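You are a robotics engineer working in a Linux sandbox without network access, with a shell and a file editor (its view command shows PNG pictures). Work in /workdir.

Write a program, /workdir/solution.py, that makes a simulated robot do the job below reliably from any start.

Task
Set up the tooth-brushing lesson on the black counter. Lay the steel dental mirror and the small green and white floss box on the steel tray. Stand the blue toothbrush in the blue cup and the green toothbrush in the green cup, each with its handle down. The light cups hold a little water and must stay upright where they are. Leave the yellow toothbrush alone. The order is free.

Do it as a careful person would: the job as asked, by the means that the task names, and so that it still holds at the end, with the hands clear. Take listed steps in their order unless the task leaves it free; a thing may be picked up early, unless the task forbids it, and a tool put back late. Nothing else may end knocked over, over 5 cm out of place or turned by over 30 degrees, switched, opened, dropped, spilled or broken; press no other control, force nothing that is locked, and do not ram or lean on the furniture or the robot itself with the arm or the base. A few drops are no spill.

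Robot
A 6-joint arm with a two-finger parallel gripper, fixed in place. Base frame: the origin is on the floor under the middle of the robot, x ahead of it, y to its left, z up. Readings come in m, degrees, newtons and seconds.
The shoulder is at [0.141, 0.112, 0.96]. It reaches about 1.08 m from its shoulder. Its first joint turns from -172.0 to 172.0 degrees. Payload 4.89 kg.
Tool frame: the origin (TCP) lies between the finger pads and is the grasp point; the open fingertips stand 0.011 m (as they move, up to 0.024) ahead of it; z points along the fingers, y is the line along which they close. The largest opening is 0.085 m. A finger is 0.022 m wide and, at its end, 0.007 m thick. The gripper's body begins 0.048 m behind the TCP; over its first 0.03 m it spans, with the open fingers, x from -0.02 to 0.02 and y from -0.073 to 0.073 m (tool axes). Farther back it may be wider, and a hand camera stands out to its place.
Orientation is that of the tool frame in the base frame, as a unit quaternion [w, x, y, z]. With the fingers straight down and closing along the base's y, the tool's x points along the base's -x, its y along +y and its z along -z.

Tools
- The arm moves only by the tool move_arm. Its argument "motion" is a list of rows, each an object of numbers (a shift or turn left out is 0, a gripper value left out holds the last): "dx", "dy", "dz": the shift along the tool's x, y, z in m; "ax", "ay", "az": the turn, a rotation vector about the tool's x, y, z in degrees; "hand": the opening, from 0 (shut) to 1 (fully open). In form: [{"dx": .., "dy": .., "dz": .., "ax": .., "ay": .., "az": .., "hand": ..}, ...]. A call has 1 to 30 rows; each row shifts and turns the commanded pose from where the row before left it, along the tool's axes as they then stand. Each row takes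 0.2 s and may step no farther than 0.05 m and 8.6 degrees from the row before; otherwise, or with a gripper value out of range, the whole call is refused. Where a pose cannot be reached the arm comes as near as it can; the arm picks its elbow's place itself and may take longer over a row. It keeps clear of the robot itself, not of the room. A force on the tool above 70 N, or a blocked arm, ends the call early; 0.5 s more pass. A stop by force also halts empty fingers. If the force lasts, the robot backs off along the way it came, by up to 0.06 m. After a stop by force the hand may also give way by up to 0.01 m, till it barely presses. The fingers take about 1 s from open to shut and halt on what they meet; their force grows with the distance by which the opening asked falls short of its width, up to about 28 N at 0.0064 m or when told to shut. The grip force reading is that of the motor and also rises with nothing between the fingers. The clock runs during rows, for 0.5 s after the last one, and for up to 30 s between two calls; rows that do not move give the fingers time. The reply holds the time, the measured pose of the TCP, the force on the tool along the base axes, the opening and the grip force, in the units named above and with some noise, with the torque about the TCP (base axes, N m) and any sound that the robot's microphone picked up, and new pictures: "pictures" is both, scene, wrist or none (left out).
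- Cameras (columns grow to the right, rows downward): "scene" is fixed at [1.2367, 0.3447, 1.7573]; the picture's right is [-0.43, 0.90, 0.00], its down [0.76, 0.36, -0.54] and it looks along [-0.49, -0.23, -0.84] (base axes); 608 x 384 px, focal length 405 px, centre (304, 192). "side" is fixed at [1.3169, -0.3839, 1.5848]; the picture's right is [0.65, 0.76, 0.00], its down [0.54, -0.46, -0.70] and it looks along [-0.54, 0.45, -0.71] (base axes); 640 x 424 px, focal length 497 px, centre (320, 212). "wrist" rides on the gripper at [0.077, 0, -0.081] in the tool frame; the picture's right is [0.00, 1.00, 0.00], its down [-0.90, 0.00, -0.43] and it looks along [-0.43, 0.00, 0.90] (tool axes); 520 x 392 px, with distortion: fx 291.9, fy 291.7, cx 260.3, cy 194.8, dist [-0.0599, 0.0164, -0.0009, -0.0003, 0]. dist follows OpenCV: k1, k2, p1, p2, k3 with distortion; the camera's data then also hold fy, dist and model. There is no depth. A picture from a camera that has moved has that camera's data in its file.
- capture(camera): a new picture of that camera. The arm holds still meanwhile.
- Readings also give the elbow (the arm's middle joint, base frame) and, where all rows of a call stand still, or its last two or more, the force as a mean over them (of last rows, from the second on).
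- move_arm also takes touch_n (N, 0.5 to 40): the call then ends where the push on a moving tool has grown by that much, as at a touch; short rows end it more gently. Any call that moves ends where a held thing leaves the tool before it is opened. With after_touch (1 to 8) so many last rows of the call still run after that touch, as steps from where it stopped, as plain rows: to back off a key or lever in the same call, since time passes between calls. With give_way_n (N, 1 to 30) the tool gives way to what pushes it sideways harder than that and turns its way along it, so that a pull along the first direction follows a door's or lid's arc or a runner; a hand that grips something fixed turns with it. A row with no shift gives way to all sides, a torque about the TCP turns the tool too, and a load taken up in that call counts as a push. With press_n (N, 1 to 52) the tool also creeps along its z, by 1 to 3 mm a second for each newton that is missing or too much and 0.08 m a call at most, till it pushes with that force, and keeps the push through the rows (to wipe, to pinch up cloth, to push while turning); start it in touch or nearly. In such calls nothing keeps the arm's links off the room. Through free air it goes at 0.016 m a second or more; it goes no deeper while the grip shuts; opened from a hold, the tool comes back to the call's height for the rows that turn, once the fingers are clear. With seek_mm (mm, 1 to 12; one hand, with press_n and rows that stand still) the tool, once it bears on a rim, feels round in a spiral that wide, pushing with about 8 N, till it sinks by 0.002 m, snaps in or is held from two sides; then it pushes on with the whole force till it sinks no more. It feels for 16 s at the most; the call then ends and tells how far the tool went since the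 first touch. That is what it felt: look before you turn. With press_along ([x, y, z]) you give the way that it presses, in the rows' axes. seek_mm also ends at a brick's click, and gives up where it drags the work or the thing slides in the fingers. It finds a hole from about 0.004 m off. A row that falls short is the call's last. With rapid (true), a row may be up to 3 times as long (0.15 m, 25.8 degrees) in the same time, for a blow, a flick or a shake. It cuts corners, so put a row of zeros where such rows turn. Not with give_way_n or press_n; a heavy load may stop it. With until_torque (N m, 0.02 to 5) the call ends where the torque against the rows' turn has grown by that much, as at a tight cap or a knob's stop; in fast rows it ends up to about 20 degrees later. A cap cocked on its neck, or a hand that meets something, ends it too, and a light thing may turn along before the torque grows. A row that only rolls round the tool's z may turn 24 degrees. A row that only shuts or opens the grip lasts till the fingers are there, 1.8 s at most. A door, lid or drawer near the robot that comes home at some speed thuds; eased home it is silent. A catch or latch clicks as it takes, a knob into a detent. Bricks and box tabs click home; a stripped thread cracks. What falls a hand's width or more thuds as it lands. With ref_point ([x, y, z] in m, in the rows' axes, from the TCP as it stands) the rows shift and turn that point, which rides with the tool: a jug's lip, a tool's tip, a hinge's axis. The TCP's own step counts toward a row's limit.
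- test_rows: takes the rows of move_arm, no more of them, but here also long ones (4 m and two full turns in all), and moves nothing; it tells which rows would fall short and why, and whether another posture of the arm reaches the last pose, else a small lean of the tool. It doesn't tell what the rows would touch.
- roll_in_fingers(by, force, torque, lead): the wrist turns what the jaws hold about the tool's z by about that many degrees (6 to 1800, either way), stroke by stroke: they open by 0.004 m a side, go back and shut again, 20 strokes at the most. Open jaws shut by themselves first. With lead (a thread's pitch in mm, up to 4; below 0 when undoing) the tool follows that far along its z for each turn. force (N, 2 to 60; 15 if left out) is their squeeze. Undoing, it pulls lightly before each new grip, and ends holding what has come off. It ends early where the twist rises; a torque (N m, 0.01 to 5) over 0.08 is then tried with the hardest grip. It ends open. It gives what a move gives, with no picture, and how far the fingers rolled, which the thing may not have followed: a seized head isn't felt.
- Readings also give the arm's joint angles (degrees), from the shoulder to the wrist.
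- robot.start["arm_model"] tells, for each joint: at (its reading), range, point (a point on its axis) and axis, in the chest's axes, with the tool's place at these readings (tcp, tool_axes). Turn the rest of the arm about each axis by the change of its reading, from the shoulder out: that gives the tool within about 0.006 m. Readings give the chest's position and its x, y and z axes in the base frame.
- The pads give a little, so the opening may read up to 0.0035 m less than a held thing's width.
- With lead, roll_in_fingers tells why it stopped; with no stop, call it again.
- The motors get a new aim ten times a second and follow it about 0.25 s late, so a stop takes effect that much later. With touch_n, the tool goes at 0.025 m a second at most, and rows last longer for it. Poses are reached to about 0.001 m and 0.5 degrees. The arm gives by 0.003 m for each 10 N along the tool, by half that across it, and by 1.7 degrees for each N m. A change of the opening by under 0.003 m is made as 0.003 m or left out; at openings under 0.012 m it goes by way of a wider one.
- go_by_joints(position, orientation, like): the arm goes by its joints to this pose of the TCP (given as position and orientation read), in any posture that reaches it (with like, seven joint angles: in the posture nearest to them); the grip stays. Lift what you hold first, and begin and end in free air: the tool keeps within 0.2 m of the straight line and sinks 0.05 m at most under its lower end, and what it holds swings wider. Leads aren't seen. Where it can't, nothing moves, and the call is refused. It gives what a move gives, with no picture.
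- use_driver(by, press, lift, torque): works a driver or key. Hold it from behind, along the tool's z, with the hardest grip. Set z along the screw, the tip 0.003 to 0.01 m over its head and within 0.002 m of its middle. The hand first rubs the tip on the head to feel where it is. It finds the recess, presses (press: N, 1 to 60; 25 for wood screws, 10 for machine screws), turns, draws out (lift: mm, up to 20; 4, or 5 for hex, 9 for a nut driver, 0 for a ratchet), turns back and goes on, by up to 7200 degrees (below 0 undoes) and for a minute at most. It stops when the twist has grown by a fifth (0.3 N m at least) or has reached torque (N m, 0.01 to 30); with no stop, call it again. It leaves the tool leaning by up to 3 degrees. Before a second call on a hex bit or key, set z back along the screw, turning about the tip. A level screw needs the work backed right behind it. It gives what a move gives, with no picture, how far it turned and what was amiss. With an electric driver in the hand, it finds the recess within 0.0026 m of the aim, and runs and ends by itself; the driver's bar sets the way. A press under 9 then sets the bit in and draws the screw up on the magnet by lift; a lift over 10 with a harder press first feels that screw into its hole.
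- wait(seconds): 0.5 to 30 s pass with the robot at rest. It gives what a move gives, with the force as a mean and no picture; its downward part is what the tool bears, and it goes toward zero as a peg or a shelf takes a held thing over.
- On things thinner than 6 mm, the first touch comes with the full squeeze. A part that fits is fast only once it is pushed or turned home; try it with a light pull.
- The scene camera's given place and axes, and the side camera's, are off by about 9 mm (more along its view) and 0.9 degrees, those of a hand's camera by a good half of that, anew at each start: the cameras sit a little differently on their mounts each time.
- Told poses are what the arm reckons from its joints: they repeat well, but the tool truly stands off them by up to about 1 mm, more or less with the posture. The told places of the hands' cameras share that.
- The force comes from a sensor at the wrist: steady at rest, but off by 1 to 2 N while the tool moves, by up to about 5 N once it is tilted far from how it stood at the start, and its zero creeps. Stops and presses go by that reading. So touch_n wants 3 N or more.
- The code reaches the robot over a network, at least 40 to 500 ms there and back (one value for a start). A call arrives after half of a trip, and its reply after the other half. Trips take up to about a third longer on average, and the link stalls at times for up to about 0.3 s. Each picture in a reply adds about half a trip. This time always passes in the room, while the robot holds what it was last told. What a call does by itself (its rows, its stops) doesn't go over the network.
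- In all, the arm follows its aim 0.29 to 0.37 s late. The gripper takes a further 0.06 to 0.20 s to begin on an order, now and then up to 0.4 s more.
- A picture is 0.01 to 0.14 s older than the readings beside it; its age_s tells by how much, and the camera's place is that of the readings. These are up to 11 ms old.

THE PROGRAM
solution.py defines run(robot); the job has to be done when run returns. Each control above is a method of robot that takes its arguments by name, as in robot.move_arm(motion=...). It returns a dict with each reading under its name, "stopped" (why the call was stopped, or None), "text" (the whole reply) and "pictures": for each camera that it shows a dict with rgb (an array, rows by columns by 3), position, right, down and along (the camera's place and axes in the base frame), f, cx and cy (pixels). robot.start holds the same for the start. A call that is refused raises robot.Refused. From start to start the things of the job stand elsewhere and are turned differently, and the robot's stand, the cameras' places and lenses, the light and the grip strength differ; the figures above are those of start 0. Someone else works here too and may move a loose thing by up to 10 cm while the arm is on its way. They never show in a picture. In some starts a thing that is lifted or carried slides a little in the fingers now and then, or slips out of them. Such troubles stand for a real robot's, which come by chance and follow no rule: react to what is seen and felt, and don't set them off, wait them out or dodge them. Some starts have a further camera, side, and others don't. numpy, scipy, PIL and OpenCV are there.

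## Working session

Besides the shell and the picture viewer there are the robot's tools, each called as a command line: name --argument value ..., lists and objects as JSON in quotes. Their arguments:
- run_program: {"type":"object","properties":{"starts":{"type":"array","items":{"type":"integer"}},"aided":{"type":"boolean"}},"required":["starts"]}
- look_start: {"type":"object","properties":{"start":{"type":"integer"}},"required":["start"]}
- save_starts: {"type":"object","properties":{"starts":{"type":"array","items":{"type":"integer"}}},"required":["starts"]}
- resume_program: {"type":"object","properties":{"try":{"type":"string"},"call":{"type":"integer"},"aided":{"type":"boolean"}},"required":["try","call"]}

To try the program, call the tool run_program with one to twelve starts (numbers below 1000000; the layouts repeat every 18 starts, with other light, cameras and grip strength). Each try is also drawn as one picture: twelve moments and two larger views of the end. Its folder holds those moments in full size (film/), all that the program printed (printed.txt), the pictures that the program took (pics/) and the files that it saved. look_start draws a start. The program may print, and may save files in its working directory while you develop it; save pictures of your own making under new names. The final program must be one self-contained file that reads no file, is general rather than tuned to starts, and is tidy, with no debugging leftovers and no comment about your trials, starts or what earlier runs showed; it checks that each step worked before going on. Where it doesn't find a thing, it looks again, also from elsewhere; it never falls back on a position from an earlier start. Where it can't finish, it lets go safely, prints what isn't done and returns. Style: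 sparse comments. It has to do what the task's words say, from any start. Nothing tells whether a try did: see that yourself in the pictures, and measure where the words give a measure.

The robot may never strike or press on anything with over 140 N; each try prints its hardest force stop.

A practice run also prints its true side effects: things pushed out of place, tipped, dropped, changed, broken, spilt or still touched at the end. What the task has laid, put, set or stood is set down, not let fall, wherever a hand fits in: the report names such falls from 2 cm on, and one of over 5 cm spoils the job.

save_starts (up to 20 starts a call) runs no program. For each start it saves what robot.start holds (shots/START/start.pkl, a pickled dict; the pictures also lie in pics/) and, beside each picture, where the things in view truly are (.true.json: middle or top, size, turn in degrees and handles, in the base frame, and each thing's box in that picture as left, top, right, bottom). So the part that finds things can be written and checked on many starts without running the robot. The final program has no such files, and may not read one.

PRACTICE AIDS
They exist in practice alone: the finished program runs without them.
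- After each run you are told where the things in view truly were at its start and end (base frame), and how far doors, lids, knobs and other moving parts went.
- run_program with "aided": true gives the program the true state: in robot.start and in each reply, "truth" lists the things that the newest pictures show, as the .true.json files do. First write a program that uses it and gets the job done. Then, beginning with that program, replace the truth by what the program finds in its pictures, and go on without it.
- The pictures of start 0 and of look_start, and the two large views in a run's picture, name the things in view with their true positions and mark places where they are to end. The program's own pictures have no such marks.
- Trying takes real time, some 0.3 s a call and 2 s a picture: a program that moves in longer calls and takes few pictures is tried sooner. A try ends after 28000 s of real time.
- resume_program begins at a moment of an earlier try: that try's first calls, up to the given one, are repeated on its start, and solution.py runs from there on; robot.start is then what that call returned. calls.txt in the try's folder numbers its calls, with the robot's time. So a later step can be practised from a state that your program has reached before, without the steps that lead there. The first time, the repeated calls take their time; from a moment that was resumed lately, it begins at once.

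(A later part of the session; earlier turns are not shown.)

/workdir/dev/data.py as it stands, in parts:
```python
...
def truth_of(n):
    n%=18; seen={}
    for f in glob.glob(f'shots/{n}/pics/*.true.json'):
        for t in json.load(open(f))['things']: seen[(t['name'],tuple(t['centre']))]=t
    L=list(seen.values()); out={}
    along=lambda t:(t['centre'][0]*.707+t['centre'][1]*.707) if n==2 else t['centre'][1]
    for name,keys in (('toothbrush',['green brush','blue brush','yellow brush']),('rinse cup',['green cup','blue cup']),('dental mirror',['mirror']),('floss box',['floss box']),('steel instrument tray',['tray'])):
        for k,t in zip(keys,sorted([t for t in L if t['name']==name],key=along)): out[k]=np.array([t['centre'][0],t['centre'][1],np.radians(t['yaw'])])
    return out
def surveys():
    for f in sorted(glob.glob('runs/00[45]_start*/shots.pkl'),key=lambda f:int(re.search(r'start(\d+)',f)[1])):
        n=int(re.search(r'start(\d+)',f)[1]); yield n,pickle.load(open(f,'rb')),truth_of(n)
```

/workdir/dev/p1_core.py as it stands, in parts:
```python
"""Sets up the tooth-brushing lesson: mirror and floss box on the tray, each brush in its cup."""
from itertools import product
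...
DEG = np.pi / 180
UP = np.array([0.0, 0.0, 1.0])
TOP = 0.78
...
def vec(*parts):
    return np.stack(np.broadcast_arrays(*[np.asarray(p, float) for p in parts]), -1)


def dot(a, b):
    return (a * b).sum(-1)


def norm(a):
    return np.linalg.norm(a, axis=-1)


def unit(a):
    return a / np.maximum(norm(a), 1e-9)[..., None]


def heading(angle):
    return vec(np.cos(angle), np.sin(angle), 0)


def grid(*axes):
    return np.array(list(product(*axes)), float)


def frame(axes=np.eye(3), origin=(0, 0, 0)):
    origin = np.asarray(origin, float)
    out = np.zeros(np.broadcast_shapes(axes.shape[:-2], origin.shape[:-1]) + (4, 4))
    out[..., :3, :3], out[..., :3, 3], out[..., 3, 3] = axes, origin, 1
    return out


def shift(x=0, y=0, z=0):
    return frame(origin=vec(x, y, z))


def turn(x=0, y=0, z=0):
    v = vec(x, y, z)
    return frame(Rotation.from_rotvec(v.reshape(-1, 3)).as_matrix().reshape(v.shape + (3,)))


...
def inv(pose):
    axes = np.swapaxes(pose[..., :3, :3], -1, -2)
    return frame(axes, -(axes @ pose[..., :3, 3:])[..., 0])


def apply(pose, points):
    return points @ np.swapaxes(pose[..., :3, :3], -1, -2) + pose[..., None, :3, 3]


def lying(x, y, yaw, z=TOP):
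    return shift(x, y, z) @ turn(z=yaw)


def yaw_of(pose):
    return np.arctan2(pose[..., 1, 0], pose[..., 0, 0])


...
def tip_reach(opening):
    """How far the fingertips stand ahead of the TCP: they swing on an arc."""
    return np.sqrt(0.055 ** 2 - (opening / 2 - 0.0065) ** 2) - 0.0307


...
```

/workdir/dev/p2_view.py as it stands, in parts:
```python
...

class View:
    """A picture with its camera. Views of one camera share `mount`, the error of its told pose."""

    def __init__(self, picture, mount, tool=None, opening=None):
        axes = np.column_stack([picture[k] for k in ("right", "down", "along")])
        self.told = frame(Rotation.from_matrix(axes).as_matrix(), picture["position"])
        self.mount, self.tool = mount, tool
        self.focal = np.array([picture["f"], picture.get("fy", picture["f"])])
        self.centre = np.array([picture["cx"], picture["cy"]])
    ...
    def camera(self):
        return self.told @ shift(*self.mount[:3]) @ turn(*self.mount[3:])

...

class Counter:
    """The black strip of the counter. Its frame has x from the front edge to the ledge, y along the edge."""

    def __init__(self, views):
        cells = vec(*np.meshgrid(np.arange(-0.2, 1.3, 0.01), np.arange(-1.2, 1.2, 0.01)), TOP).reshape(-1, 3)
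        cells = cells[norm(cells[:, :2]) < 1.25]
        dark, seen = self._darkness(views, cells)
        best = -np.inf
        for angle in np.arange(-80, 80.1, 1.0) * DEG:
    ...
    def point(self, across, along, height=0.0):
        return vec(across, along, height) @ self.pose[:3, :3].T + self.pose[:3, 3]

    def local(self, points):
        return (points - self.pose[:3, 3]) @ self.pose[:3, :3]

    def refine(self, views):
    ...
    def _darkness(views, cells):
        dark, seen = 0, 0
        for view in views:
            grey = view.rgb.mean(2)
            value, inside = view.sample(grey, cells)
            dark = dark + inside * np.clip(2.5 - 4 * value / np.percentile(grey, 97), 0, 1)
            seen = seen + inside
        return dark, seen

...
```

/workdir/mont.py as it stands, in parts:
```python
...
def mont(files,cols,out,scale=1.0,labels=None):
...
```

View /workdir/v/a.png

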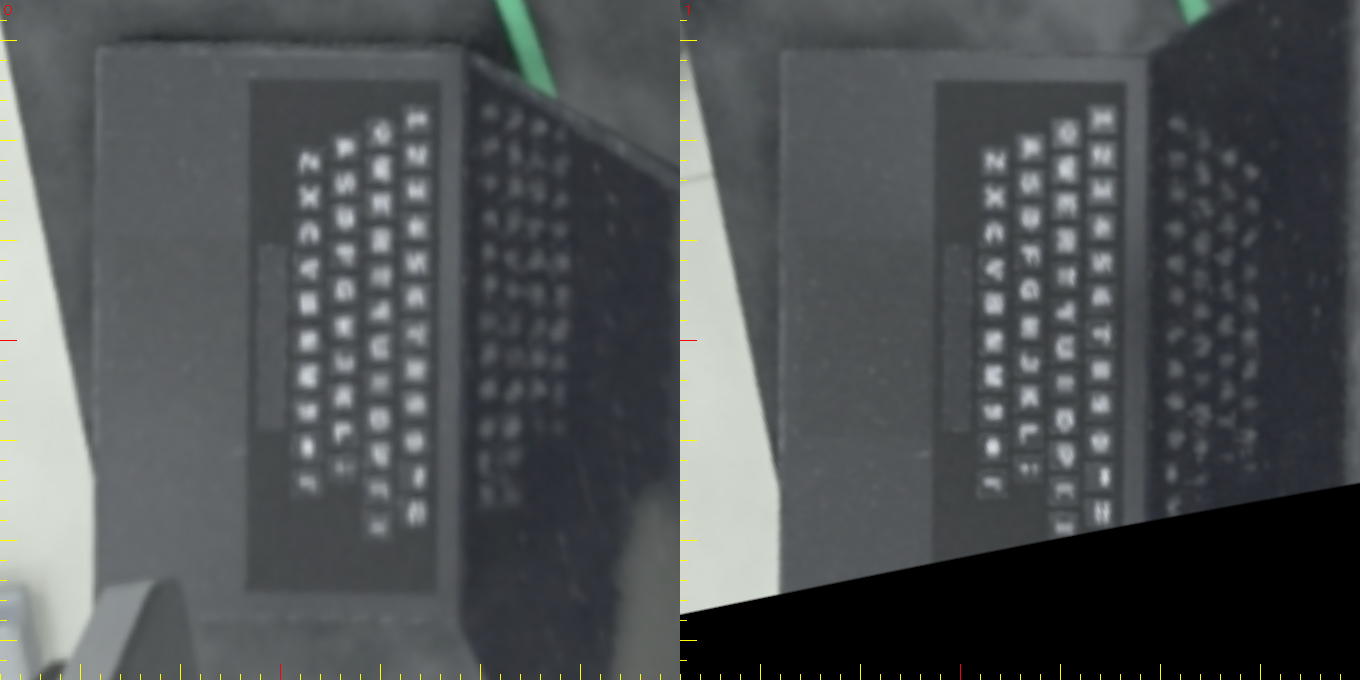

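```bash
cd /workdir; python3 - <<'E'
s=open('dev/p2_view.py').read()
old=s[s.index('class View:'):s.index('class Counter:')]
new='''PALE, GREEN, BLUE, YELLOW, SPECKS = range(5)


class View:
    """A picture with its camera. Views of one camera share `mount`, the error of its told pose."""

    def __init__(self, picture, mount, tool=None, opening=None):
        axes = np.column_stack([picture[k] for k in ("right", "down", "along")])
        self.told = frame(Rotation.from_matrix(axes).as_matrix(), picture["position"])
        self.mount, self.tool = mount, tool
        self.focal = np.array([picture["f"], picture.get("fy", picture["f"])])
        self.centre = np.array([picture["cx"], picture["cy"]])
        self.lens = picture.get("dist", np.zeros(5))
        self.rgb = cv2.GaussianBlur(np.asarray(picture["rgb"], np.float32), (0, 0), 0.6)
        self.open = np.ones(self.rgb.shape[:2], np.float32)
        self.features = self._features()
        self.recalibrate()
        if tool is not None:
            self._hide_fingers(opening)

    def recalibrate(self):
        self.camera = self.told @ shift(*self.mount[:3]) @ turn(*self.mount[3:])
        self.eye = self.camera[:3, 3]

    def _features(self):
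        """Maps in which a step of about one is a clear contrast."""
        cast = np.median(((self.rgb + 1) / (self.rgb.mean(2, keepdims=True) + 1)).reshape(-1, 3), 0)
        r, g, b = cv2.split((self.rgb / cast).astype(np.float32))
        pale = 4 * np.log(np.minimum(np.minimum(r, g), b) + 12)
        size = int(0.016 * self.focal[0] / max(self.told[2, 3] - TOP, 0.1)) | 1
        specks = cv2.morphologyEx(pale, cv2.MORPH_TOPHAT, cv2.getStructuringElement(cv2.MORPH_ELLIPSE, (size, size)))
        return [pale, (g - np.maximum(r, b)) / 20, (b - np.maximum(r, g)) / 20, (np.minimum(r, g) - b) / 40, specks]

    def pixels(self, points):
        p = (points - self.eye) @ self.camera[:3, :3]
        depth = np.maximum(p[..., 2], 1e-4)
        x, y = p[..., 0] / depth, p[..., 1] / depth
        k1, k2, p1, p2, _ = self.lens
        r2 = np.minimum(x * x + y * y, 3)
        k = 1 + r2 * (k1 + k2 * r2) + 2 * (p1 * y + p2 * x)
        return np.clip(vec(x * k + p2 * r2, y * k + p1 * r2) * self.focal + self.centre, -1e4, 1e4)

    def sample(self, points, *images):
        uv = self.pixels(points).astype(np.float32)
        count = uv[..., 0].size
        padded = np.resize(uv, (-(-count // 256), 256, 2))
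        return [cv2.remap(m, padded, None, cv2.INTER_LINEAR).ravel()[:count].reshape(uv.shape[:-1]) for m in images]

    def hide(self, mask, corners):
        if ((corners - self.eye) @ self.camera[:3, 2]).max() > 0.01:
            cv2.fillConvexPoly(mask, cv2.convexHull(self.pixels(corners).astype(np.int32)), 0)

    def _hide_fingers(self, opening):
        tip, gap = tip_reach(opening), opening / 2
        pad = grid((-0.013, 0.013), (gap - 0.002, gap + 0.013), (tip + 0.002, tip - 0.04))
        links = np.vstack([grid((-0.016, 0.016), (gap - 0.002, gap + 0.032), (tip - 0.036, tip - 0.05)),
                           grid((-0.021, 0.021), (0.02, 0.074), (-0.06,))])
        for part, side in product((pad, links), (1, -1)):
            self.hide(self.open, apply(self.tool, part * (1, side, 1)))


'''
s=s.replace(old,new).replace("value, inside = view.sample(grey, cells)","value, inside = view.sample(cells, grey, view.open)")
open('dev/p2_view.py','w').write(s)
E
cat > dev/p3_shapes.py <<'E'


# ---------------------------------------------------------------- what the things look like

CUP_HEIGHT, CUP_RIM, CUP_FOOT = 0.08, 0.035, 0.024
LID = shift(0.092, 0, 0.018) @ turn(y=18 * DEG) @ shift(z=0.095)


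def edge(start, end, count):
    """Probes on a straight edge: its points, and the way out, which is to the right."""
    at = np.linspace(start, end, count)
    return np.stack([at, np.broadcast_to(unit(np.cross(at[-1] - at[0], UP)), at.shape)])


def flanks(x0, x1, radius, count):
    return np.hstack([edge((x0, -radius, 0), (x1, -radius, 0), count), edge((x1, radius, 0), (x0, radius, 0), count)])


def ends(x0, x1):
    return np.hstack([edge((x1, -0.002, 0), (x1, 0.002, 0), 2), edge((x0, 0.002, 0), (x0, -0.002, 0), 2)])


def ring(x, radius, count):
    out = heading(np.arange(count) * 2 * np.pi / count)
    return np.stack([out * radius + (x, 0, 0), out])


def outline(x0, x1, y0, y1, z, count):
    corners = np.array([(x0, y0, z), (x1, y0, z), (x1, y1, z), (x0, y1, z)])
    return np.hstack([edge(0.88 * a + 0.12 * b, 0.12 * a + 0.88 * b, count)
                      for a, b in zip(corners, np.roll(corners, -1, 0))])


class Shape:
    """Groups of probes, each of which compares a feature just inside an edge with that just outside it."""

    def __init__(self, groups, size, height, anchor, blob, seed=None, yaws=72, gap=0.003, rod=False):
        self.groups, self.size, self.height = groups, np.array(size), height
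        self.anchor, self.blob, self.gap, self.rod = np.array(anchor), blob, gap, rod
        self.seed = groups[0][0] if seed is None else seed
        self.yaws = np.arange(yaws) * 2 * np.pi / yaws

    def probes(self, poses, eye, stride):
        if self.rod:
            axis = poses[:, :3, 0]
            across = unit(np.cross(eye - poses[:, :3, 3], axis))
            poses = frame(np.stack([axis, across, np.cross(axis, across)], -1), poses[:, :3, 3])
        for feature, (at, out) in self.groups:
            step = stride if len(at) > 12 else 1
            yield feature, apply(poses, at[::step]), out[::step] @ np.swapaxes(poses[:, :3, :3], 1, 2)

    def match(self, view, mask, poses, gap=None, softness=1.0, stride=1):
        """For each pose: how well each group fits, from 0 to 1, and the share of it that is in view."""
        fits, shares = [], []
        for feature, at, out in self.probes(poses, view.eye, stride):
            out = out * (gap or self.gap)
            value, seen = view.sample(np.stack([at - out, at + out]), view.features[feature], mask)
            seen = seen.min(0) > 0.99
            good = np.tanh(np.maximum(value[0] - value[1], 0) / softness)
            fits.append(((good * seen).sum(1) + 0.02) / (seen.sum(1) + 0.04))
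            shares.append(seen.mean(1))
        return np.array(fits).T, np.array(shares).T

    def rate(self, view, mask, poses, **how):
        fits, shares = self.match(view, mask, poses, **how)
        return np.exp(np.log(fits + 0.05).mean(1)) - 0.05, shares.mean(1)

    def fit(self, view, mask, pose, moves=None):
        """Slides and turns the shape onto the picture. Returns its pose, its score and the share in view."""
        lever = max(self.size[0] / 2, 0.03)
        spins = (0, -1, 1) if len(self.yaws) > 1 else (0,)
        moves = grid((0, -1, 1), (0, -1, 1), (0,), (0,), (0,), spins) if moves is None else moves
        pixel = norm(pose[:3, 3] - view.eye) / view.focal[0]
        for step in (0.004, 0.002, 0.001, 0.0005, 0.00025):
            deltas = shift(*(moves[:, :3] * step).T) @ turn(*(moves[:, 3:] * step / lever).T)
            for _ in range(5):
                poses = pose @ deltas
                fits, shares = self.match(view, mask, poses, min(self.gap, max(1.5 * step, 1.2 * pixel)), 3.0)
                weights = np.minimum(shares[0], 0.5) + 1e-6
                best = np.argmax(fits @ weights / weights.sum() - 0.3 * step * norm(moves))
                pose = poses[best]
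                if best == 0:
                    break
        score, share = self.rate(view, mask, pose[None])
        return pose, score[0], share[0]

    def search(self, view, mask, counter):
        """The best match anywhere on the counter."""
        cell = 0.003 if self.blob < 0.035 else 0.007
        across, along = np.meshgrid(np.arange(-0.03, counter.depth, cell), np.arange(-0.95, 0.95, cell))
        cells = counter.point(across, along, self.height + self.anchor[2])
        value, seen = view.sample(cells, view.features[self.seed], mask)
        seen = (seen > 0.99) & ((across > 0.005) | (self.seed not in (PALE, SPECKS)))
        if seen.sum() < 100:
            return None
        value = (value - np.median(value[seen])) * seen
        blobs = cv2.GaussianBlur(value, (0, 0), self.blob / cell) - cv2.GaussianBlur(value, (0, 0), 2.5 * self.blob / cell)
        order = np.argsort(-blobs.ravel())[:250]
        seeds = cells.reshape(-1, 3)[order[blobs.ravel()[order] > 0.06]]
        if not len(seeds):
            return None
        poses = (frame(origin=seeds)[:, None] @ turn(z=self.yaws) @ shift(*-self.anchor)).reshape(-1, 4, 4)
        score, share = self.rate(view, mask, poses, stride=3)
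        score = score * np.minimum(share / 0.7, 1)
        found = []
        for _ in range(4):
            best = poses[np.argmax(score)]
            found.append(self.fit(view, mask, best))
            score[(norm(poses[:, :3, 3] - best[:3, 3]) < 0.012) & (poses[:, :3, 0] @ best[:3, 0] > 0.9)] = 0
        return max(found, key=lambda f: f[1] * min(f[2] / 0.7, 1))


class Cup(Shape):
    def __init__(self, colour):
        super().__init__([(colour, None)], (2 * CUP_RIM, 2 * CUP_RIM, CUP_HEIGHT), 0, (0, 0, 0.04), 0.02, yaws=1)

    def probes(self, poses, eye, stride):
        """The outline is the hull of the rim and of the foot as it is seen in the rim's plane."""
        rim = poses[:, None, :3, 3] + CUP_HEIGHT * UP
        scale = 1 - CUP_HEIGHT / (eye[2] - poses[:, None, 2:3, 3])
        to_foot = eye + (poses[:, None, :3, 3] - eye) * scale - rim
        taper = CUP_RIM - CUP_FOOT * scale
        out = np.broadcast_to(heading(np.arange(24) * 15 * DEG), (len(poses), 24, 3))
        blend = (dot(out, to_foot)[..., None] > taper) * 1.0
        spread = np.arccos(np.minimum(taper[..., 0] / norm(to_foot), 1))
        sides = heading(np.arctan2(to_foot[..., 1], to_foot[..., 0]) + spread * np.repeat((1, -1), 4))
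        out = np.hstack([out, sides])
        blend = np.hstack([blend, (spread[..., None] > 0) * np.tile((0.2, 0.4, 0.6, 0.8), 2)[:, None]])
        yield self.seed, rim + blend * to_foot + (CUP_RIM - blend * taper) * out, out


def brush(colour):
    handle = np.hstack([flanks(-0.083, 0.025, 0.0058, 8), ends(-0.09, 0.03), ends(-0.09, 0.03)])
    head = np.hstack([flanks(0.036, 0.055, 0.003, 3), flanks(0.066, 0.085, 0.007, 3)])
    return Shape([(colour, handle), (PALE, head)], (0.18, 0.013, 0.015), 0.0045, (-0.03, 0, 0), 0.004, rod=True)


def keyboard():
    keys = np.array([(0.069 - 0.018 * row, 0.11 - 0.007 * row - 0.018 * i, 0.016)
                     for row, count in enumerate((12, 12, 10, 10)) for i in range(count)])
    out = heading((np.arange(len(keys)) % 4 * 90 + 45) * DEG)
    rim = np.vstack([keys[:12:2], keys[34::2], keys[[0, 12, 24, 34]], keys[[11, 23, 33, 43]]])
    away = 3.3 * heading(np.repeat((0, 180, 90, -90), (6, 5, 4, 4)) * DEG)
    return [(SPECKS, np.stack([keys + 0.0055 * out, out])), (SPECKS, np.stack([rim + 0.00275 * away, away / 2]))]


SHAPES = {
    "green cup": Cup(GREEN),
    "blue cup": Cup(BLUE),
    "laptop": Shape(keyboard(), (0.19, 0.29, 0.018), 0, (0.042, 0.005, 0.016), 0.03, gap=0.0055),
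    "tray": Shape([(PALE, np.hstack([outline(-0.1235, 0.1235, -0.0735, 0.0735, 0.018, 8)])),
                   (PALE, outline(-0.118, 0.118, -0.068, 0.068, 0.012, 5) * [[[1]], [[4]]])],
                  (0.25, 0.15, 0.018), 0, (0, 0, 0), 0.04, gap=0.003),
    "green brush": brush(GREEN),
    "blue brush": brush(BLUE),
    "yellow brush": brush(YELLOW),
    "floss box": Shape([(GREEN, outline(-0.024, 0.024, 0, 0.0225, 0.009, 4)),
                        (PALE, outline(-0.024, 0.024, -0.0225, 0, 0.009, 4))],
                       (0.048, 0.045, 0.018), 0.009, (0, 0.011, 0.009), 0.008, yaws=36),
    "mirror": Shape([(BLUE, ring(-0.066, 0.0042, 8)), (PALE, flanks(-0.055, 0.028, 0.0035, 8)),
                     (PALE, ring(0.069, 0.011, 10))], (0.16, 0.022, 0.009), 0.004, (-0.066, 0, 0), 0.003,
                    yaws=120, rod=True),
}
E
cat dev/p1_core.py dev/p2_view.py dev/p3_shapes.py > dev/lib.py; cat > dev/t_find.py <<'E'
import sys,time; sys.path[:0]=['dev','.']
from lib import *; from data import *
from collections import defaultdict
R=defaultdict(list); tm=defaultdict(float)
for n,d,tr in surveys():
    V=[View(s['pic'],np.zeros(6),s['tool'],s['opening']) for s in d['shots']]
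    c=Counter(V); c.refine(V); print(n,'counter %.1f %.3f %.3f'%(c.angle/DEG,c.front,c.depth))
    for k,sh in SHAPES.items():
        t=time.time(); F=[sh.search(v,v.open,c) for v in V]; tm[k]+=time.time()-t
        F=[f for f in F if f]
        if not F: print('  none',k); continue
        b=max(F,key=lambda f:f[1]*f[2]); g=tr.get(k) if k!='yellow brush' else None
        if g is None: g=np.array([*b[0][:2,3],yaw_of(b[0])])
        if k=='laptop': print('   laptop',np.round(c.local(b[0][:3,3]),3),np.round((yaw_of(b[0])-c.angle)/DEG,1),b[1:])
        for P,s,sh_ in F:
            e=norm(P[:2,3]-g[:2]); a=(yaw_of(P)-g[2]); per=np.pi if k=='tray' else 2*np.pi; a=0 if 'cup' in k else abs((a+per/2)%per-per/2)/DEG
            R[k].append((n,e,a,s,sh_))
for k,r in R.items():
    r=np.array(r); ok=(r[:,1]<0.015)&(r[:,2]<6); full=r[:,4]>0.7
    print(k,'t %.2f'%(tm[k]/88),'good n',(ok&full).sum(),'layouts',len(set(r[ok&full,0])),'score pct',np.round(np.percentile(r[ok&full,3],[0,10,50]),2),'err',np.round(np.percentile(r[ok&full,1],[50,100])*1e3,1),'ang',np.round(np.percentile(r[ok&full,2],[50,100]),1))
    bad=r[~ok&(r[:,4]>0.5)]; bad=bad[np.argsort(-bad[:,3])][:5]; print('     bad',[(int(b[0]),int(b[1]*1e3),int(b[2]),float(round(b[3],2)),float(round(b[4],2))) for b in bad])
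E
time python3 dev/t_find.py
```

```text
0 counter -0.2 0.624 0.486
   laptop [ 0.105 -0.584  0.   ] -11.5 (np.float64(0.9924534536119161), np.float64(1.0))
2 counter -45.0 0.576 0.484
   laptop [ 0.109 -0.593  0.   ] -12.0 (np.float64(0.996352974302471), np.float64(1.0))
4 counter 0.0 0.522 0.492
   laptop [ 0.107 -0.54   0.   ] -12.0 (np.float64(0.995317901153701), np.float64(1.0))
5 counter 0.2 0.570 0.496
   laptop [ 0.113 -0.544  0.   ] -11.7 (np.float64(0.9943944490904768), np.float64(1.0))
6 counter -0.2 0.518 0.496
   laptop [ 0.111 -0.583  0.   ] -11.9 (np.float64(0.9954848778795118), np.float64(1.0))
8 counter 0.4 0.622 0.494
   laptop [ 0.111 -0.637  0.   ] -12.2 (np.float64(0.9963507945022918), np.float64(1.0))
9 counter 0.2 0.622 0.486
   laptop [ 0.11  -0.542  0.   ] -12.5 (np.float64(0.9960324437989336), np.float64(1.0))
11 counter 0.0 0.574 0.488
   laptop [ 0.112 -0.586  0.   ] -11.2 (np.float64(0.9896162939326691), np.float64(1.0))
12 counter 1.2 0.568 0.500
   laptop [ 0.11  -0.662  0.   ] -12.3 (np.float64(0.9947957412943877), np.float64(1.0))
15 counter 0.0 0.570 0.494
   laptop [ 0.108 -0.64   0.   ] -11.5 (np.float64(0.9946607638138008), np.float64(1.0))
16 counter 0.0 0.518 0.502
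   laptop [ 0.115 -0.598  0.   ] -11.2 (np.float64(0.9935870852687185), np.float64(1.0))
green cup t 0.02 good n 32 layouts 11 score pct [0.39 0.5  0.63] err [ 5.2 14.5] ang [0. 0.]
     bad [(6, 299, 0, 0.48, 0.56), (9, 287, 0, 0.43, 0.62), (16, 146, 0, 0.42, 0.62), (5, 309, 0, 0.41, 1.0), (16, 175, 0, 0.39, 1.0)]
blue cup t 0.02 good n 32 layouts 10 score pct [0.6  0.61 0.73] err [ 6.3 14.4] ang [0. 0.]
     bad [(4, 269, 0, 0.79, 0.53), (12, 242, 0, 0.56, 0.72), (2, 310, 0, 0.42, 1.0), (6, 653, 0, 0.37, 0.91), (0, 23, 0, 0.36, 1.0)]
laptop t 0.08 good n 26 layouts 11 score pct [0.98 0.98 0.99] err [ 2.3 11.6] ang [0.  1.5]
     bad [(6, 16, 1, 1.0, 0.69), (0, 16, 0, 0.99, 0.69), (9, 81, 179, 0.95, 0.85), (15, 96, 179, 0.78, 0.55), (4, 35, 0, 0.73, 0.63)]
tray t 0.05 good n 45 layouts 11 score pct [0.64 0.75 0.87] err [ 7.2 14.1] ang [0.6 1.3]
     bad [(12, 15, 0, 0.92, 1.0), (4, 70, 89, 0.66, 0.67), (16, 533, 22, 0.63, 0.9), (2, 107, 22, 0.61, 0.56), (5, 592, 48, 0.55, 1.0)]
green brush t 0.07 good n 44 layouts 11 score pct [0.81 0.88 0.96] err [ 6.4 14.5] ang [0.4 1.6]
     bad [(6, 3, 179, 0.72, 0.73), (5, 9, 179, 0.67, 0.71), (8, 655, 134, 0.55, 0.56), (16, 410, 40, 0.55, 1.0), (6, 22, 178, 0.54, 0.75)]
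blue brush t 0.07 good n 43 layouts 11 score pct [0.56 0.93 0.99] err [ 5.7 15. ] ang [0.3 2.2]
     bad [(12, 17, 0, 0.87, 1.0), (15, 415, 154, 0.57, 0.71), (16, 101, 173, 0.57, 0.88), (12, 306, 81, 0.57, 0.79), (8, 100, 99, 0.56, 0.75)]
yellow brush t 0.07 good n 36 layouts 11 score pct [0.88 0.91 0.97] err [ 4.1 14.9] ang [0.1 0.5]
     bad [(8, 20, 0, 0.99, 0.83), (12, 19, 0, 0.96, 0.83), (12, 23, 0, 0.94, 1.0), (8, 17, 0, 0.93, 1.0), (15, 285, 74, 0.53, 0.73)]
floss box t 0.03 good n 48 layouts 11 score pct [0.85 0.89 0.94] err [ 5.9 13.6] ang [0.5 1.7]
     bad [(12, 15, 0, 0.84, 1.0), (5, 18, 176, 0.72, 0.72), (8, 330, 88, 0.52, 0.53), (6, 381, 67, 0.47, 1.0), (2, 509, 34, 0.44, 1.0)]
mirror t 0.13 good n 36 layouts 11 score pct [0.82 0.92 0.98] err [ 5.4 14.5] ang [0.5 1.7]
     bad [(15, 52, 6, 0.85, 0.83), (4, 254, 167, 0.84, 1.0), (0, 456, 57, 0.83, 0.73), (4, 262, 167, 0.82, 1.0), (11, 307, 37, 0.82, 1.0)]
real	0m50.730s
user	0m49.756s
sys	0m3.511s
```

```bash
cd /workdir; cat > dev/t_feat.py <<'E'
import sys,time; sys.path[:0]=['dev','.']
from lib import *; from data import *; from mont import mont
out=[];lab=[]
for n,d,tr in surveys():
    V=[View(s['pic'],np.zeros(6),s['tool'],s['opening']) for s in d['shots']]
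    c=Counter(V); c.refine(V)
    if n not in (0,4,5,11,12,16): continue
    for k in ('green cup','blue cup','mirror'):
        F=[(SHAPES[k].search(v,v.open,c),v) for v in V]; F=[f for f in F if f[0] and f[0][2]>.7]
        good=[f for f in F if norm(f[0][0][:2,3]-tr[k][:2])<.02]; bad=[f for f in F if norm(f[0][0][:2,3]-tr[k][:2])>.02]
        (P,s,sh),v=max(bad,key=lambda f:f[0][1]) if k=='mirror' or not good else min(good,key=lambda f:f[0][1])
        u=v.pixels(P[:3,3]+[0,0,.03*(k!='mirror')]); z=2.2; M=np.array([[z,0,130-z*u[0]],[0,z,130-z*u[1]]])
        im=cv2.warpAffine(v.rgb[...,::-1].astype('u1'),M,(260,260)); f=cv2.warpAffine(np.clip(v.features[SHAPES[k].seed]*60+60,0,255).astype('u1'),M,(260,260))
        for _,at,o in SHAPES[k].probes(P[None],v.eye,1):
            for p in v.pixels(at[0]): cv2.circle(im,tuple(np.round(M@[*p,1]).astype(int)),1,(0,0,255),-1)
        out+=[im,cv2.cvtColor(f,8)]; lab+=[f'{n} {k} {s:.2f}','']
mont(out,6,'v/a.png',labels=lab)
E
python3 dev/t_feat.py
```

```text
(no output)
```

View /workdir/v/a.png

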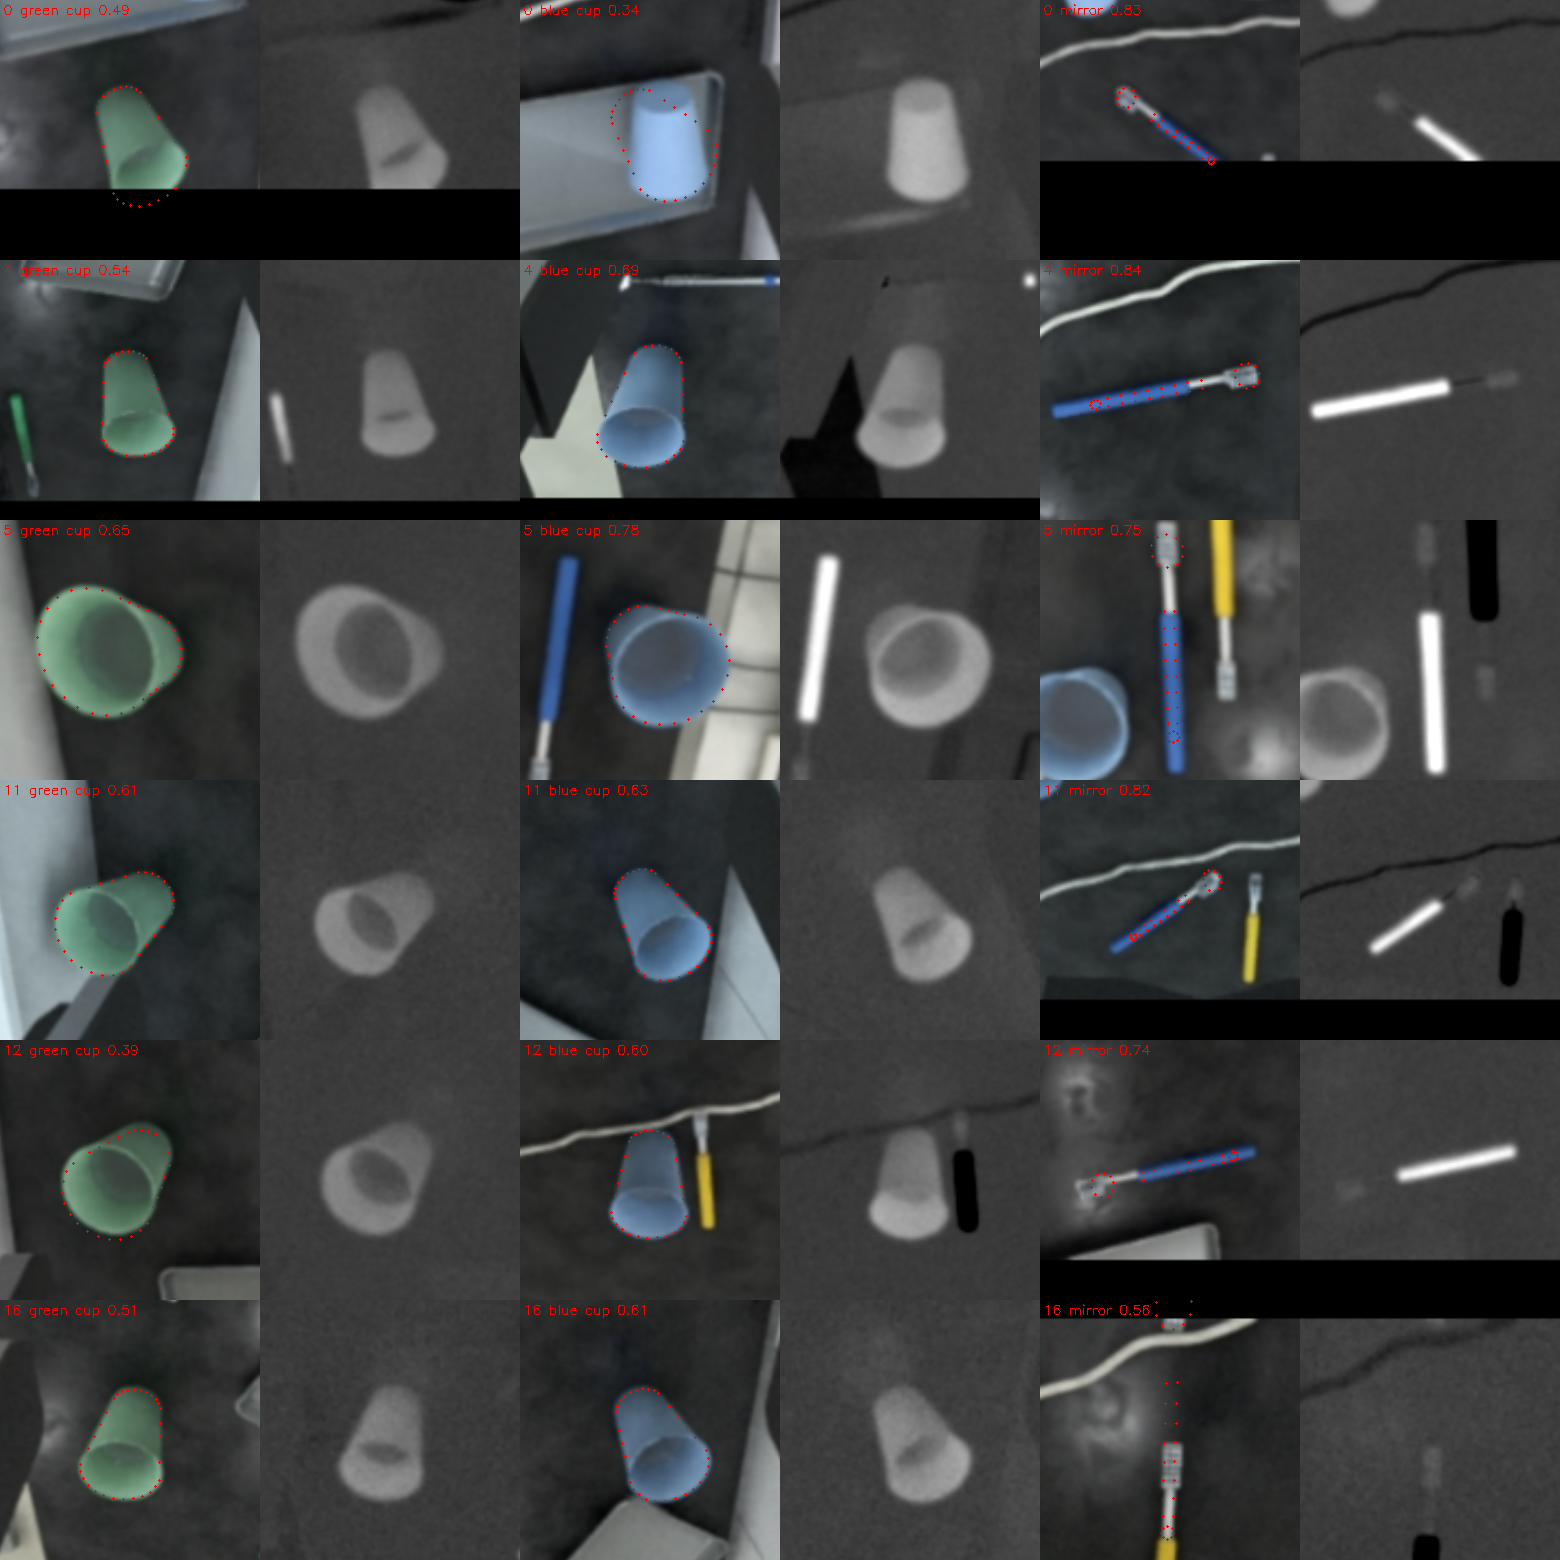

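```bash
cd /workdir; python3 - <<'E'
s=open('dev/p2_view.py').read()
s=s.replace("""        return [pale, (g - np.maximum(r, b)) / 20, (b - np.maximum(r, g)) / 20, (np.minimum(r, g) - b) / 40, specks]
""","""        colours = (g - np.maximum(r, b)) / 20, (b - np.maximum(r, g)) / 20, (np.minimum(r, g) - b) / 40
        return [pale, *(np.maximum(colour, 0) for colour in colours), specks]
""")
open('dev/p2_view.py','w').write(s)
s=open('dev/p3_shapes.py').read()
s=s.replace("CUP_HEIGHT, CUP_RIM, CUP_FOOT = 0.08, 0.035, 0.024","CUP_HEIGHT, CUP_RIM, CUP_FOOT = 0.08, 0.035, 0.025")
s=s.replace('''    def __init__(self, groups, size, height, anchor, blob, seed=None, yaws=72, gap=0.003, rod=False):
        self.groups, self.size, self.height = groups, np.array(size), height
        self.anchor, self.blob, self.gap, self.rod = np.array(anchor), blob, gap, rod
        self.seed = groups[0][0] if seed is None else seed
''','''    def __init__(self, groups, size, height, anchor, blob, yaws=72, gap=0.003, contrast=1.0, rod=False):
        self.groups, self.size, self.height = groups, np.array(size), height
        self.anchor, self.blob, self.gap, self.contrast, self.rod = np.array(anchor), blob, gap, contrast, rod
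        self.seed = groups[0][0]
''')
s=s.replace("0) / softness)","0) / (softness * self.contrast))")
s=s.replace("return np.exp(np.log(fits + 0.05).mean(1)) - 0.05, shares.mean(1)","return np.exp(np.log(fits + 0.05).mean(1)) - 0.05, (shares.mean(1) + shares.min(1)) / 2")
s=s.replace("(0, 0, 0.04), 0.02, yaws=1)","(0, 0, 0.04), 0.02,\n                         yaws=1, contrast=0.4)")
s=s.replace("""Shape([(BLUE, ring(-0.066, 0.0042, 8)), (PALE, flanks(-0.055, 0.028, 0.0035, 8)),
                     (PALE, ring(0.069, 0.011, 10))],""","""Shape([(BLUE, ring(-0.066, 0.0042, 12)[:, [11, 0, 1]]), (BLUE, ring(-0.066, 0.0042, 12)[:, 3:10]),
                     (PALE, flanks(-0.055, 0.028, 0.0035, 8)), (PALE, ring(0.069, 0.011, 10))],
                   """)
open('dev/p3_shapes.py','w').write(s)
E
cat > dev/p4_scene.py <<'E'


# ---------------------------------------------------------------- where the things are

def box_corners(pose, size):
    return apply(pose, grid(*[(-s / 2, s / 2) for s in size]))


def cup_hull(pose, margin):
    out = heading(np.arange(16) * np.pi / 8)
    return apply(pose, np.vstack([out * (CUP_FOOT + margin), out * (CUP_RIM + margin) + CUP_HEIGHT * UP]))


class Scene:
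    FOUND = 0.62

    def __init__(self, counter, mount):
        self.counter, self.mount = counter, mount
        self.poses = {}

    def mask(self, view, name):
        """The part of the picture in which this thing is not hidden by a taller one."""
        mask = view.open.copy()
        for other, pose in self.poses.items():
            if other == "laptop" != name and "cup" not in name:
                view.hide(mask, box_corners(pose @ LID, (0.012, 0.295, 0.195)))
            elif "cup" in other and "cup" not in name:
                view.hide(mask, cup_hull(pose, 0.003))
        return mask

    def survey(self, views):
        """Finds every thing, and with them the error in the hand camera's mount."""
        for name, shape in SHAPES.items():
            found = [shape.search(view, self.mask(view, name), self.counter) for view in views]
            found = [f for f in found if f and f[1] > self.FOUND and f[2] > 0.4]
            if found:
                self.poses[name] = max(found, key=lambda f: f[1] * f[2])[0]
        for reach in (0.018, 0.003):
            self._calibrate(views, reach)
        self.counter.refine(views)

    def track(self, view, name, pose, reach):
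        """Fits the thing again near where it was."""
        shape, mask = SHAPES[name], self.mask(view, name)
        offsets = np.arange(-reach, reach + 1e-4, 0.003)
        poses = pose @ shift(*grid(offsets, offsets).T)
        score, share = shape.rate(view, mask, poses, stride=2)
        return shape.fit(view, mask, poses[np.argmax(score * share)])

    def _calibrate(self, views, reach):
        names, sights = list(self.poses), []
        for view, (i, name) in product(views, enumerate(names)):
            pose, score, share = self.track(view, name, self.poses[name], reach)
            if score > self.FOUND and share > 0.85:
                shape = SHAPES[name]
                marks = shape.anchor + grid((-1, 1), (0,), (0,)) * (len(shape.yaws) > 1) * shape.size[0] / 3
                sights.append((view, i, marks, view.pixels(apply(pose, marks))))

        def moved(x, i):
            return self.poses[names[i]] @ lying(*x[6 + 3 * i:9 + 3 * i], z=0)

        def errors(x):
            self.mount[:] = x[:6]
            for view in views:
                view.recalibrate()
            poses = [moved(x, i) for i in range(len(names))]
            misses = [(view.pixels(apply(poses[i], marks)) - seen).ravel() for view, i, marks, seen in sights]
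            return np.concatenate(misses + [x[:3] / 0.01, x[3:6] / (1.2 * DEG), x[6:] / 0.1])

        x = least_squares(errors, np.append(self.mount, np.zeros(3 * len(names))), loss="soft_l1", f_scale=0.7,
                          x_scale=0.01, max_nfev=25).x
        self.rest = errors(x)[:-len(x)]
        self.poses = {name: moved(x, i) for i, name in enumerate(names)}
E
cat dev/p1_core.py dev/p2_view.py dev/p3_shapes.py dev/p4_scene.py > dev/lib.py; cat > dev/t_survey.py <<'E'
import sys,time; sys.path[:0]=['dev','.']
from lib import *; from data import *
from collections import defaultdict
E=defaultdict(list); SC=defaultdict(list); FP=defaultdict(list); cache={}
for n,d,tr in surveys():
    m=np.zeros(6); V=[View(s['pic'],m,s['tool'],s['opening']) for s in d['shots']]
    c=Counter(V); S=Scene(c,m); t=time.time(); S.survey(V); cache[n]=(m,S.poses,c)
    print(n,'t %.1f'%(time.time()-t),'ctr %.1f %.3f %.3f'%(c.angle/DEG,c.front,c.depth),'mount',np.round(m[:3]*1e3,1),np.round(m[3:]/DEG,2),'rms %.2f n %d'%(S.rest.std(),len(S.rest)//4),'missing',[k for k in SHAPES if k not in S.poses],'err',[float(round(norm(S.poses[k][:2,3]-tr[k][:2])*1e3,1)) for k in tr if k in S.poses and 'yel' not in k])
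    for k in tr:
        if k in S.poses and 'yel' not in k: E[k].append((inv(lying(*tr[k]))@S.poses[k])[:2,3]*1e3 if 'cup' not in k else (S.poses[k][:2,3]-tr[k][:2])*1e3)
    for k,P in S.poses.items():
        for v in V:
            f=S.track(v,k,P,0.003)
            if f[2]>.6: SC[k].append(f[1])
            mk=S.mask(v,k); v.hide(mk,box_corners(P,SHAPES[k].size*[1,1,2]+.03)); f=SHAPES[k].search(v,mk,c)
            if f and f[2]>.4: FP[k].append(f[1])
for k in SHAPES: print(k,'bias',np.round(np.mean(E[k],0),1) if E[k] else '','sd',np.round(np.std(E[k],0),1) if E[k] else '','scores',np.round(np.percentile(SC[k],[0,5,50]),2),'false',np.round(sorted(FP[k])[-4:],2))
pickle.dump(cache,open('dev/cache.pkl','wb'))
E
time python3 dev/t_survey.py
```

```text
0 t 5.6 ctr 0.0 0.620 0.492 mount [ 3.8  1.8 -3.7] [-0.38  0.19  0.09] rms 0.51 n 23 missing ['blue cup'] err [2.1, 0.8, 1.3, 1.6, 0.4, 2.0]
2 t 4.8 ctr -45.0 0.572 0.492 mount [-2.4 -0.3 -8.5] [-0.04  0.09 -0.33] rms 0.40 n 27 missing [] err [1.1, 0.7, 0.3, 0.7, 0.9, 0.4, 1.2]
4 t 5.0 ctr 0.0 0.522 0.492 mount [ 4.4  0.2 -0.6] [-0.01 -0.21 -0.61] rms 0.44 n 29 missing [] err [1.9, 1.3, 1.5, 0.3, 1.0, 0.9, 2.4]
5 t 4.9 ctr 0.0 0.570 0.496 mount [-0.3  6.3  3.4] [ 0.52 -0.33  0.05] rms 0.64 n 28 missing [] err [0.6, 0.3, 1.2, 0.6, 1.1, 0.7, 3.3]
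6 t 5.0 ctr 0.0 0.520 0.492 mount [1.8 2.2 6.9] [-0.37  0.21 -0.39] rms 0.41 n 26 missing [] err [1.1, 1.5, 0.9, 1.6, 2.2, 0.7, 3.3]
8 t 5.3 ctr 0.2 0.622 0.494 mount [-2.2  2.4  9.6] [-0.61 -0.26 -0.65] rms 0.58 n 31 missing [] err [0.6, 1.2, 1.8, 1.8, 1.8, 1.6, 3.4]
9 t 4.9 ctr 0.0 0.620 0.494 mount [-0.1  0.7 -7.4] [ 0.13 -0.39 -0.66] rms 0.30 n 31 missing [] err [1.5, 0.9, 0.6, 0.6, 1.1, 0.5, 0.7]
11 t 5.3 ctr 0.0 0.572 0.494 mount [-1.5  7.1 -2.4] [ 0.23  0.09 -0.45] rms 0.43 n 33 missing [] err [1.4, 2.9, 1.6, 1.7, 1.2, 1.5, 0.7]
12 t 5.7 ctr 0.0 0.570 0.492 mount [-7.4 -0.8  6.3] [ 0.01 -0.26  0.47] rms 0.56 n 34 missing [] err [0.6, 0.5, 0.6, 0.9, 1.3, 0.5, 1.7]
15 t 5.0 ctr 0.0 0.570 0.494 mount [3.  0.9 3.9] [-0.13  0.05  0.08] rms 0.29 n 31 missing [] err [1.9, 0.3, 0.9, 1.0, 2.4, 0.8, 1.8]
16 t 5.6 ctr -0.2 0.522 0.492 mount [-1.6 -1.1  8.5] [0.13 0.04 0.55] rms 0.49 n 36 missing [] err [0.7, 1.6, 0.6, 1.4, 1.8, 1.3, 1.7]
green cup bias [0.2 0.1] sd [0.9 0.6] scores [0.73 0.8  0.92] false [0.64 0.65 0.65 0.67]
blue cup bias [0.1 0.3] sd [1.  0.6] scores [0.8  0.85 0.94] false [0.61 0.64 0.66 0.81]
laptop bias  sd  scores [0.97 0.98 0.99] false [0.43 0.43 0.44 0.45]
tray bias [-0.   0.7] sd [1.6 1.4] scores [0.67 0.68 0.81] false [0.5  0.51 0.54 0.71]
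green brush bias [-0.7  0.1] sd [0.9 0.7] scores [0.82 0.86 0.96] false [0.46 0.53 0.54 0.55]
blue brush bias [-0.7 -0. ] sd [0.8 0.7] scores [0.87 0.91 0.99] false [0.41 0.43 0.47 0.47]
yellow brush bias  sd  scores [0.88 0.9  0.97] false [0.33 0.35 0.36 0.37]
floss box bias [0.1 0. ] sd [0.5 0.8] scores [0.84 0.87 0.94] false [0.41 0.42 0.45 0.45]
mirror bias [ 0.8 -0.1] sd [1.1 0.8] scores [0.67 0.85 0.98] false [0.72 0.73 0.73 0.74]
real	1m42.072s
user	1m40.137s
sys	0m6.313s
```

```bash
cd /workdir; cat > dev/t_fp.py <<'E'
import sys,time; sys.path[:0]=['dev','.']
from lib import *; from data import *; from mont import mont
cache=pickle.load(open('dev/cache.pkl','rb')); K=sys.argv[1].split(',')
FP={k:[] for k in K}; TP={k:[] for k in K}
def draw(v,k,P,z):
    u=v.pixels(P[:3,3]+[0,0,.03*('cup' in k)]); M=np.array([[z,0,120-z*u[0]],[0,z,120-z*u[1]]])
    im=cv2.warpAffine(v.rgb[...,::-1].astype('u1'),M,(240,240))
    for _,at,o in SHAPES[k].probes(P[None],v.eye,1):
        for p in v.pixels(at[0]): cv2.circle(im,tuple(np.round(M@[*p,1]).astype(int)),0,(0,0,255),-1)
    return im
for n,d,tr in surveys():
    m,poses,c=cache[n]; V=[View(s['pic'],m,s['tool'],s['opening']) for s in d['shots']]; S=Scene(c,m); S.poses=poses
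    for k in K:
        if k not in poses: continue
        for v in V:
            f=S.track(v,k,poses[k],0.003); z=1.1 if k=='tray' else 2
            if f[2]>.6: TP[k].append((f[1],draw(v,k,f[0],z),f'{n} T {f[1]:.2f} {f[2]:.2f}'))
            mk=S.mask(v,k); v.hide(mk,box_corners(poses[k],SHAPES[k].size*[1,1,2]+.03)); f=SHAPES[k].search(v,mk,c)
            if f and f[2]>.4: FP[k].append((f[1],draw(v,k,f[0],z),f'{n} F {f[1]:.2f} {f[2]:.2f}'))
L=[]
for k in K:
    a=sorted(FP[k],key=lambda x:-x[0])[:5]; a+=[(0,np.zeros((240,240,3),'u1'),'')]*(5-len(a)); L+=a+sorted(TP[k],key=lambda x:x[0])[:3]
    print(k,[x[2] for x in L[-8:]])
mont([x[1] for x in L],8,'v/a.png',labels=[x[2] for x in L])
E
python3 dev/t_fp.py "green cup,blue cup,mirror,tray"
```

```text
green cup ['9 F 0.65 0.47', '12 F 0.65 0.47', '11 F 0.65 0.53', '6 F 0.60 0.53', '11 F 0.59 0.59', '12 T 0.73 1.00', '8 T 0.76 0.69', '2 T 0.79 1.00']
blue cup ['4 F 0.81 0.53', '12 F 0.66 0.72', '5 F 0.64 0.62', '12 F 0.61 0.72', '9 F 0.53 0.53', '5 T 0.80 0.62', '9 T 0.83 0.66', '2 T 0.85 1.00']
mirror ['16 F 0.74 1.00', '4 F 0.73 1.00', '16 F 0.73 1.00', '4 F 0.72 1.00', '12 F 0.71 1.00', '15 T 0.67 1.00', '15 T 0.83 1.00', '15 T 0.86 0.73']
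tray ['12 F 0.55 0.70', '4 F 0.52 0.61', '8 F 0.51 0.50', '0 F 0.50 0.67', '16 F 0.50 0.70', '0 T 0.67 1.00', '5 T 0.67 1.00', '0 T 0.67 1.00']
```

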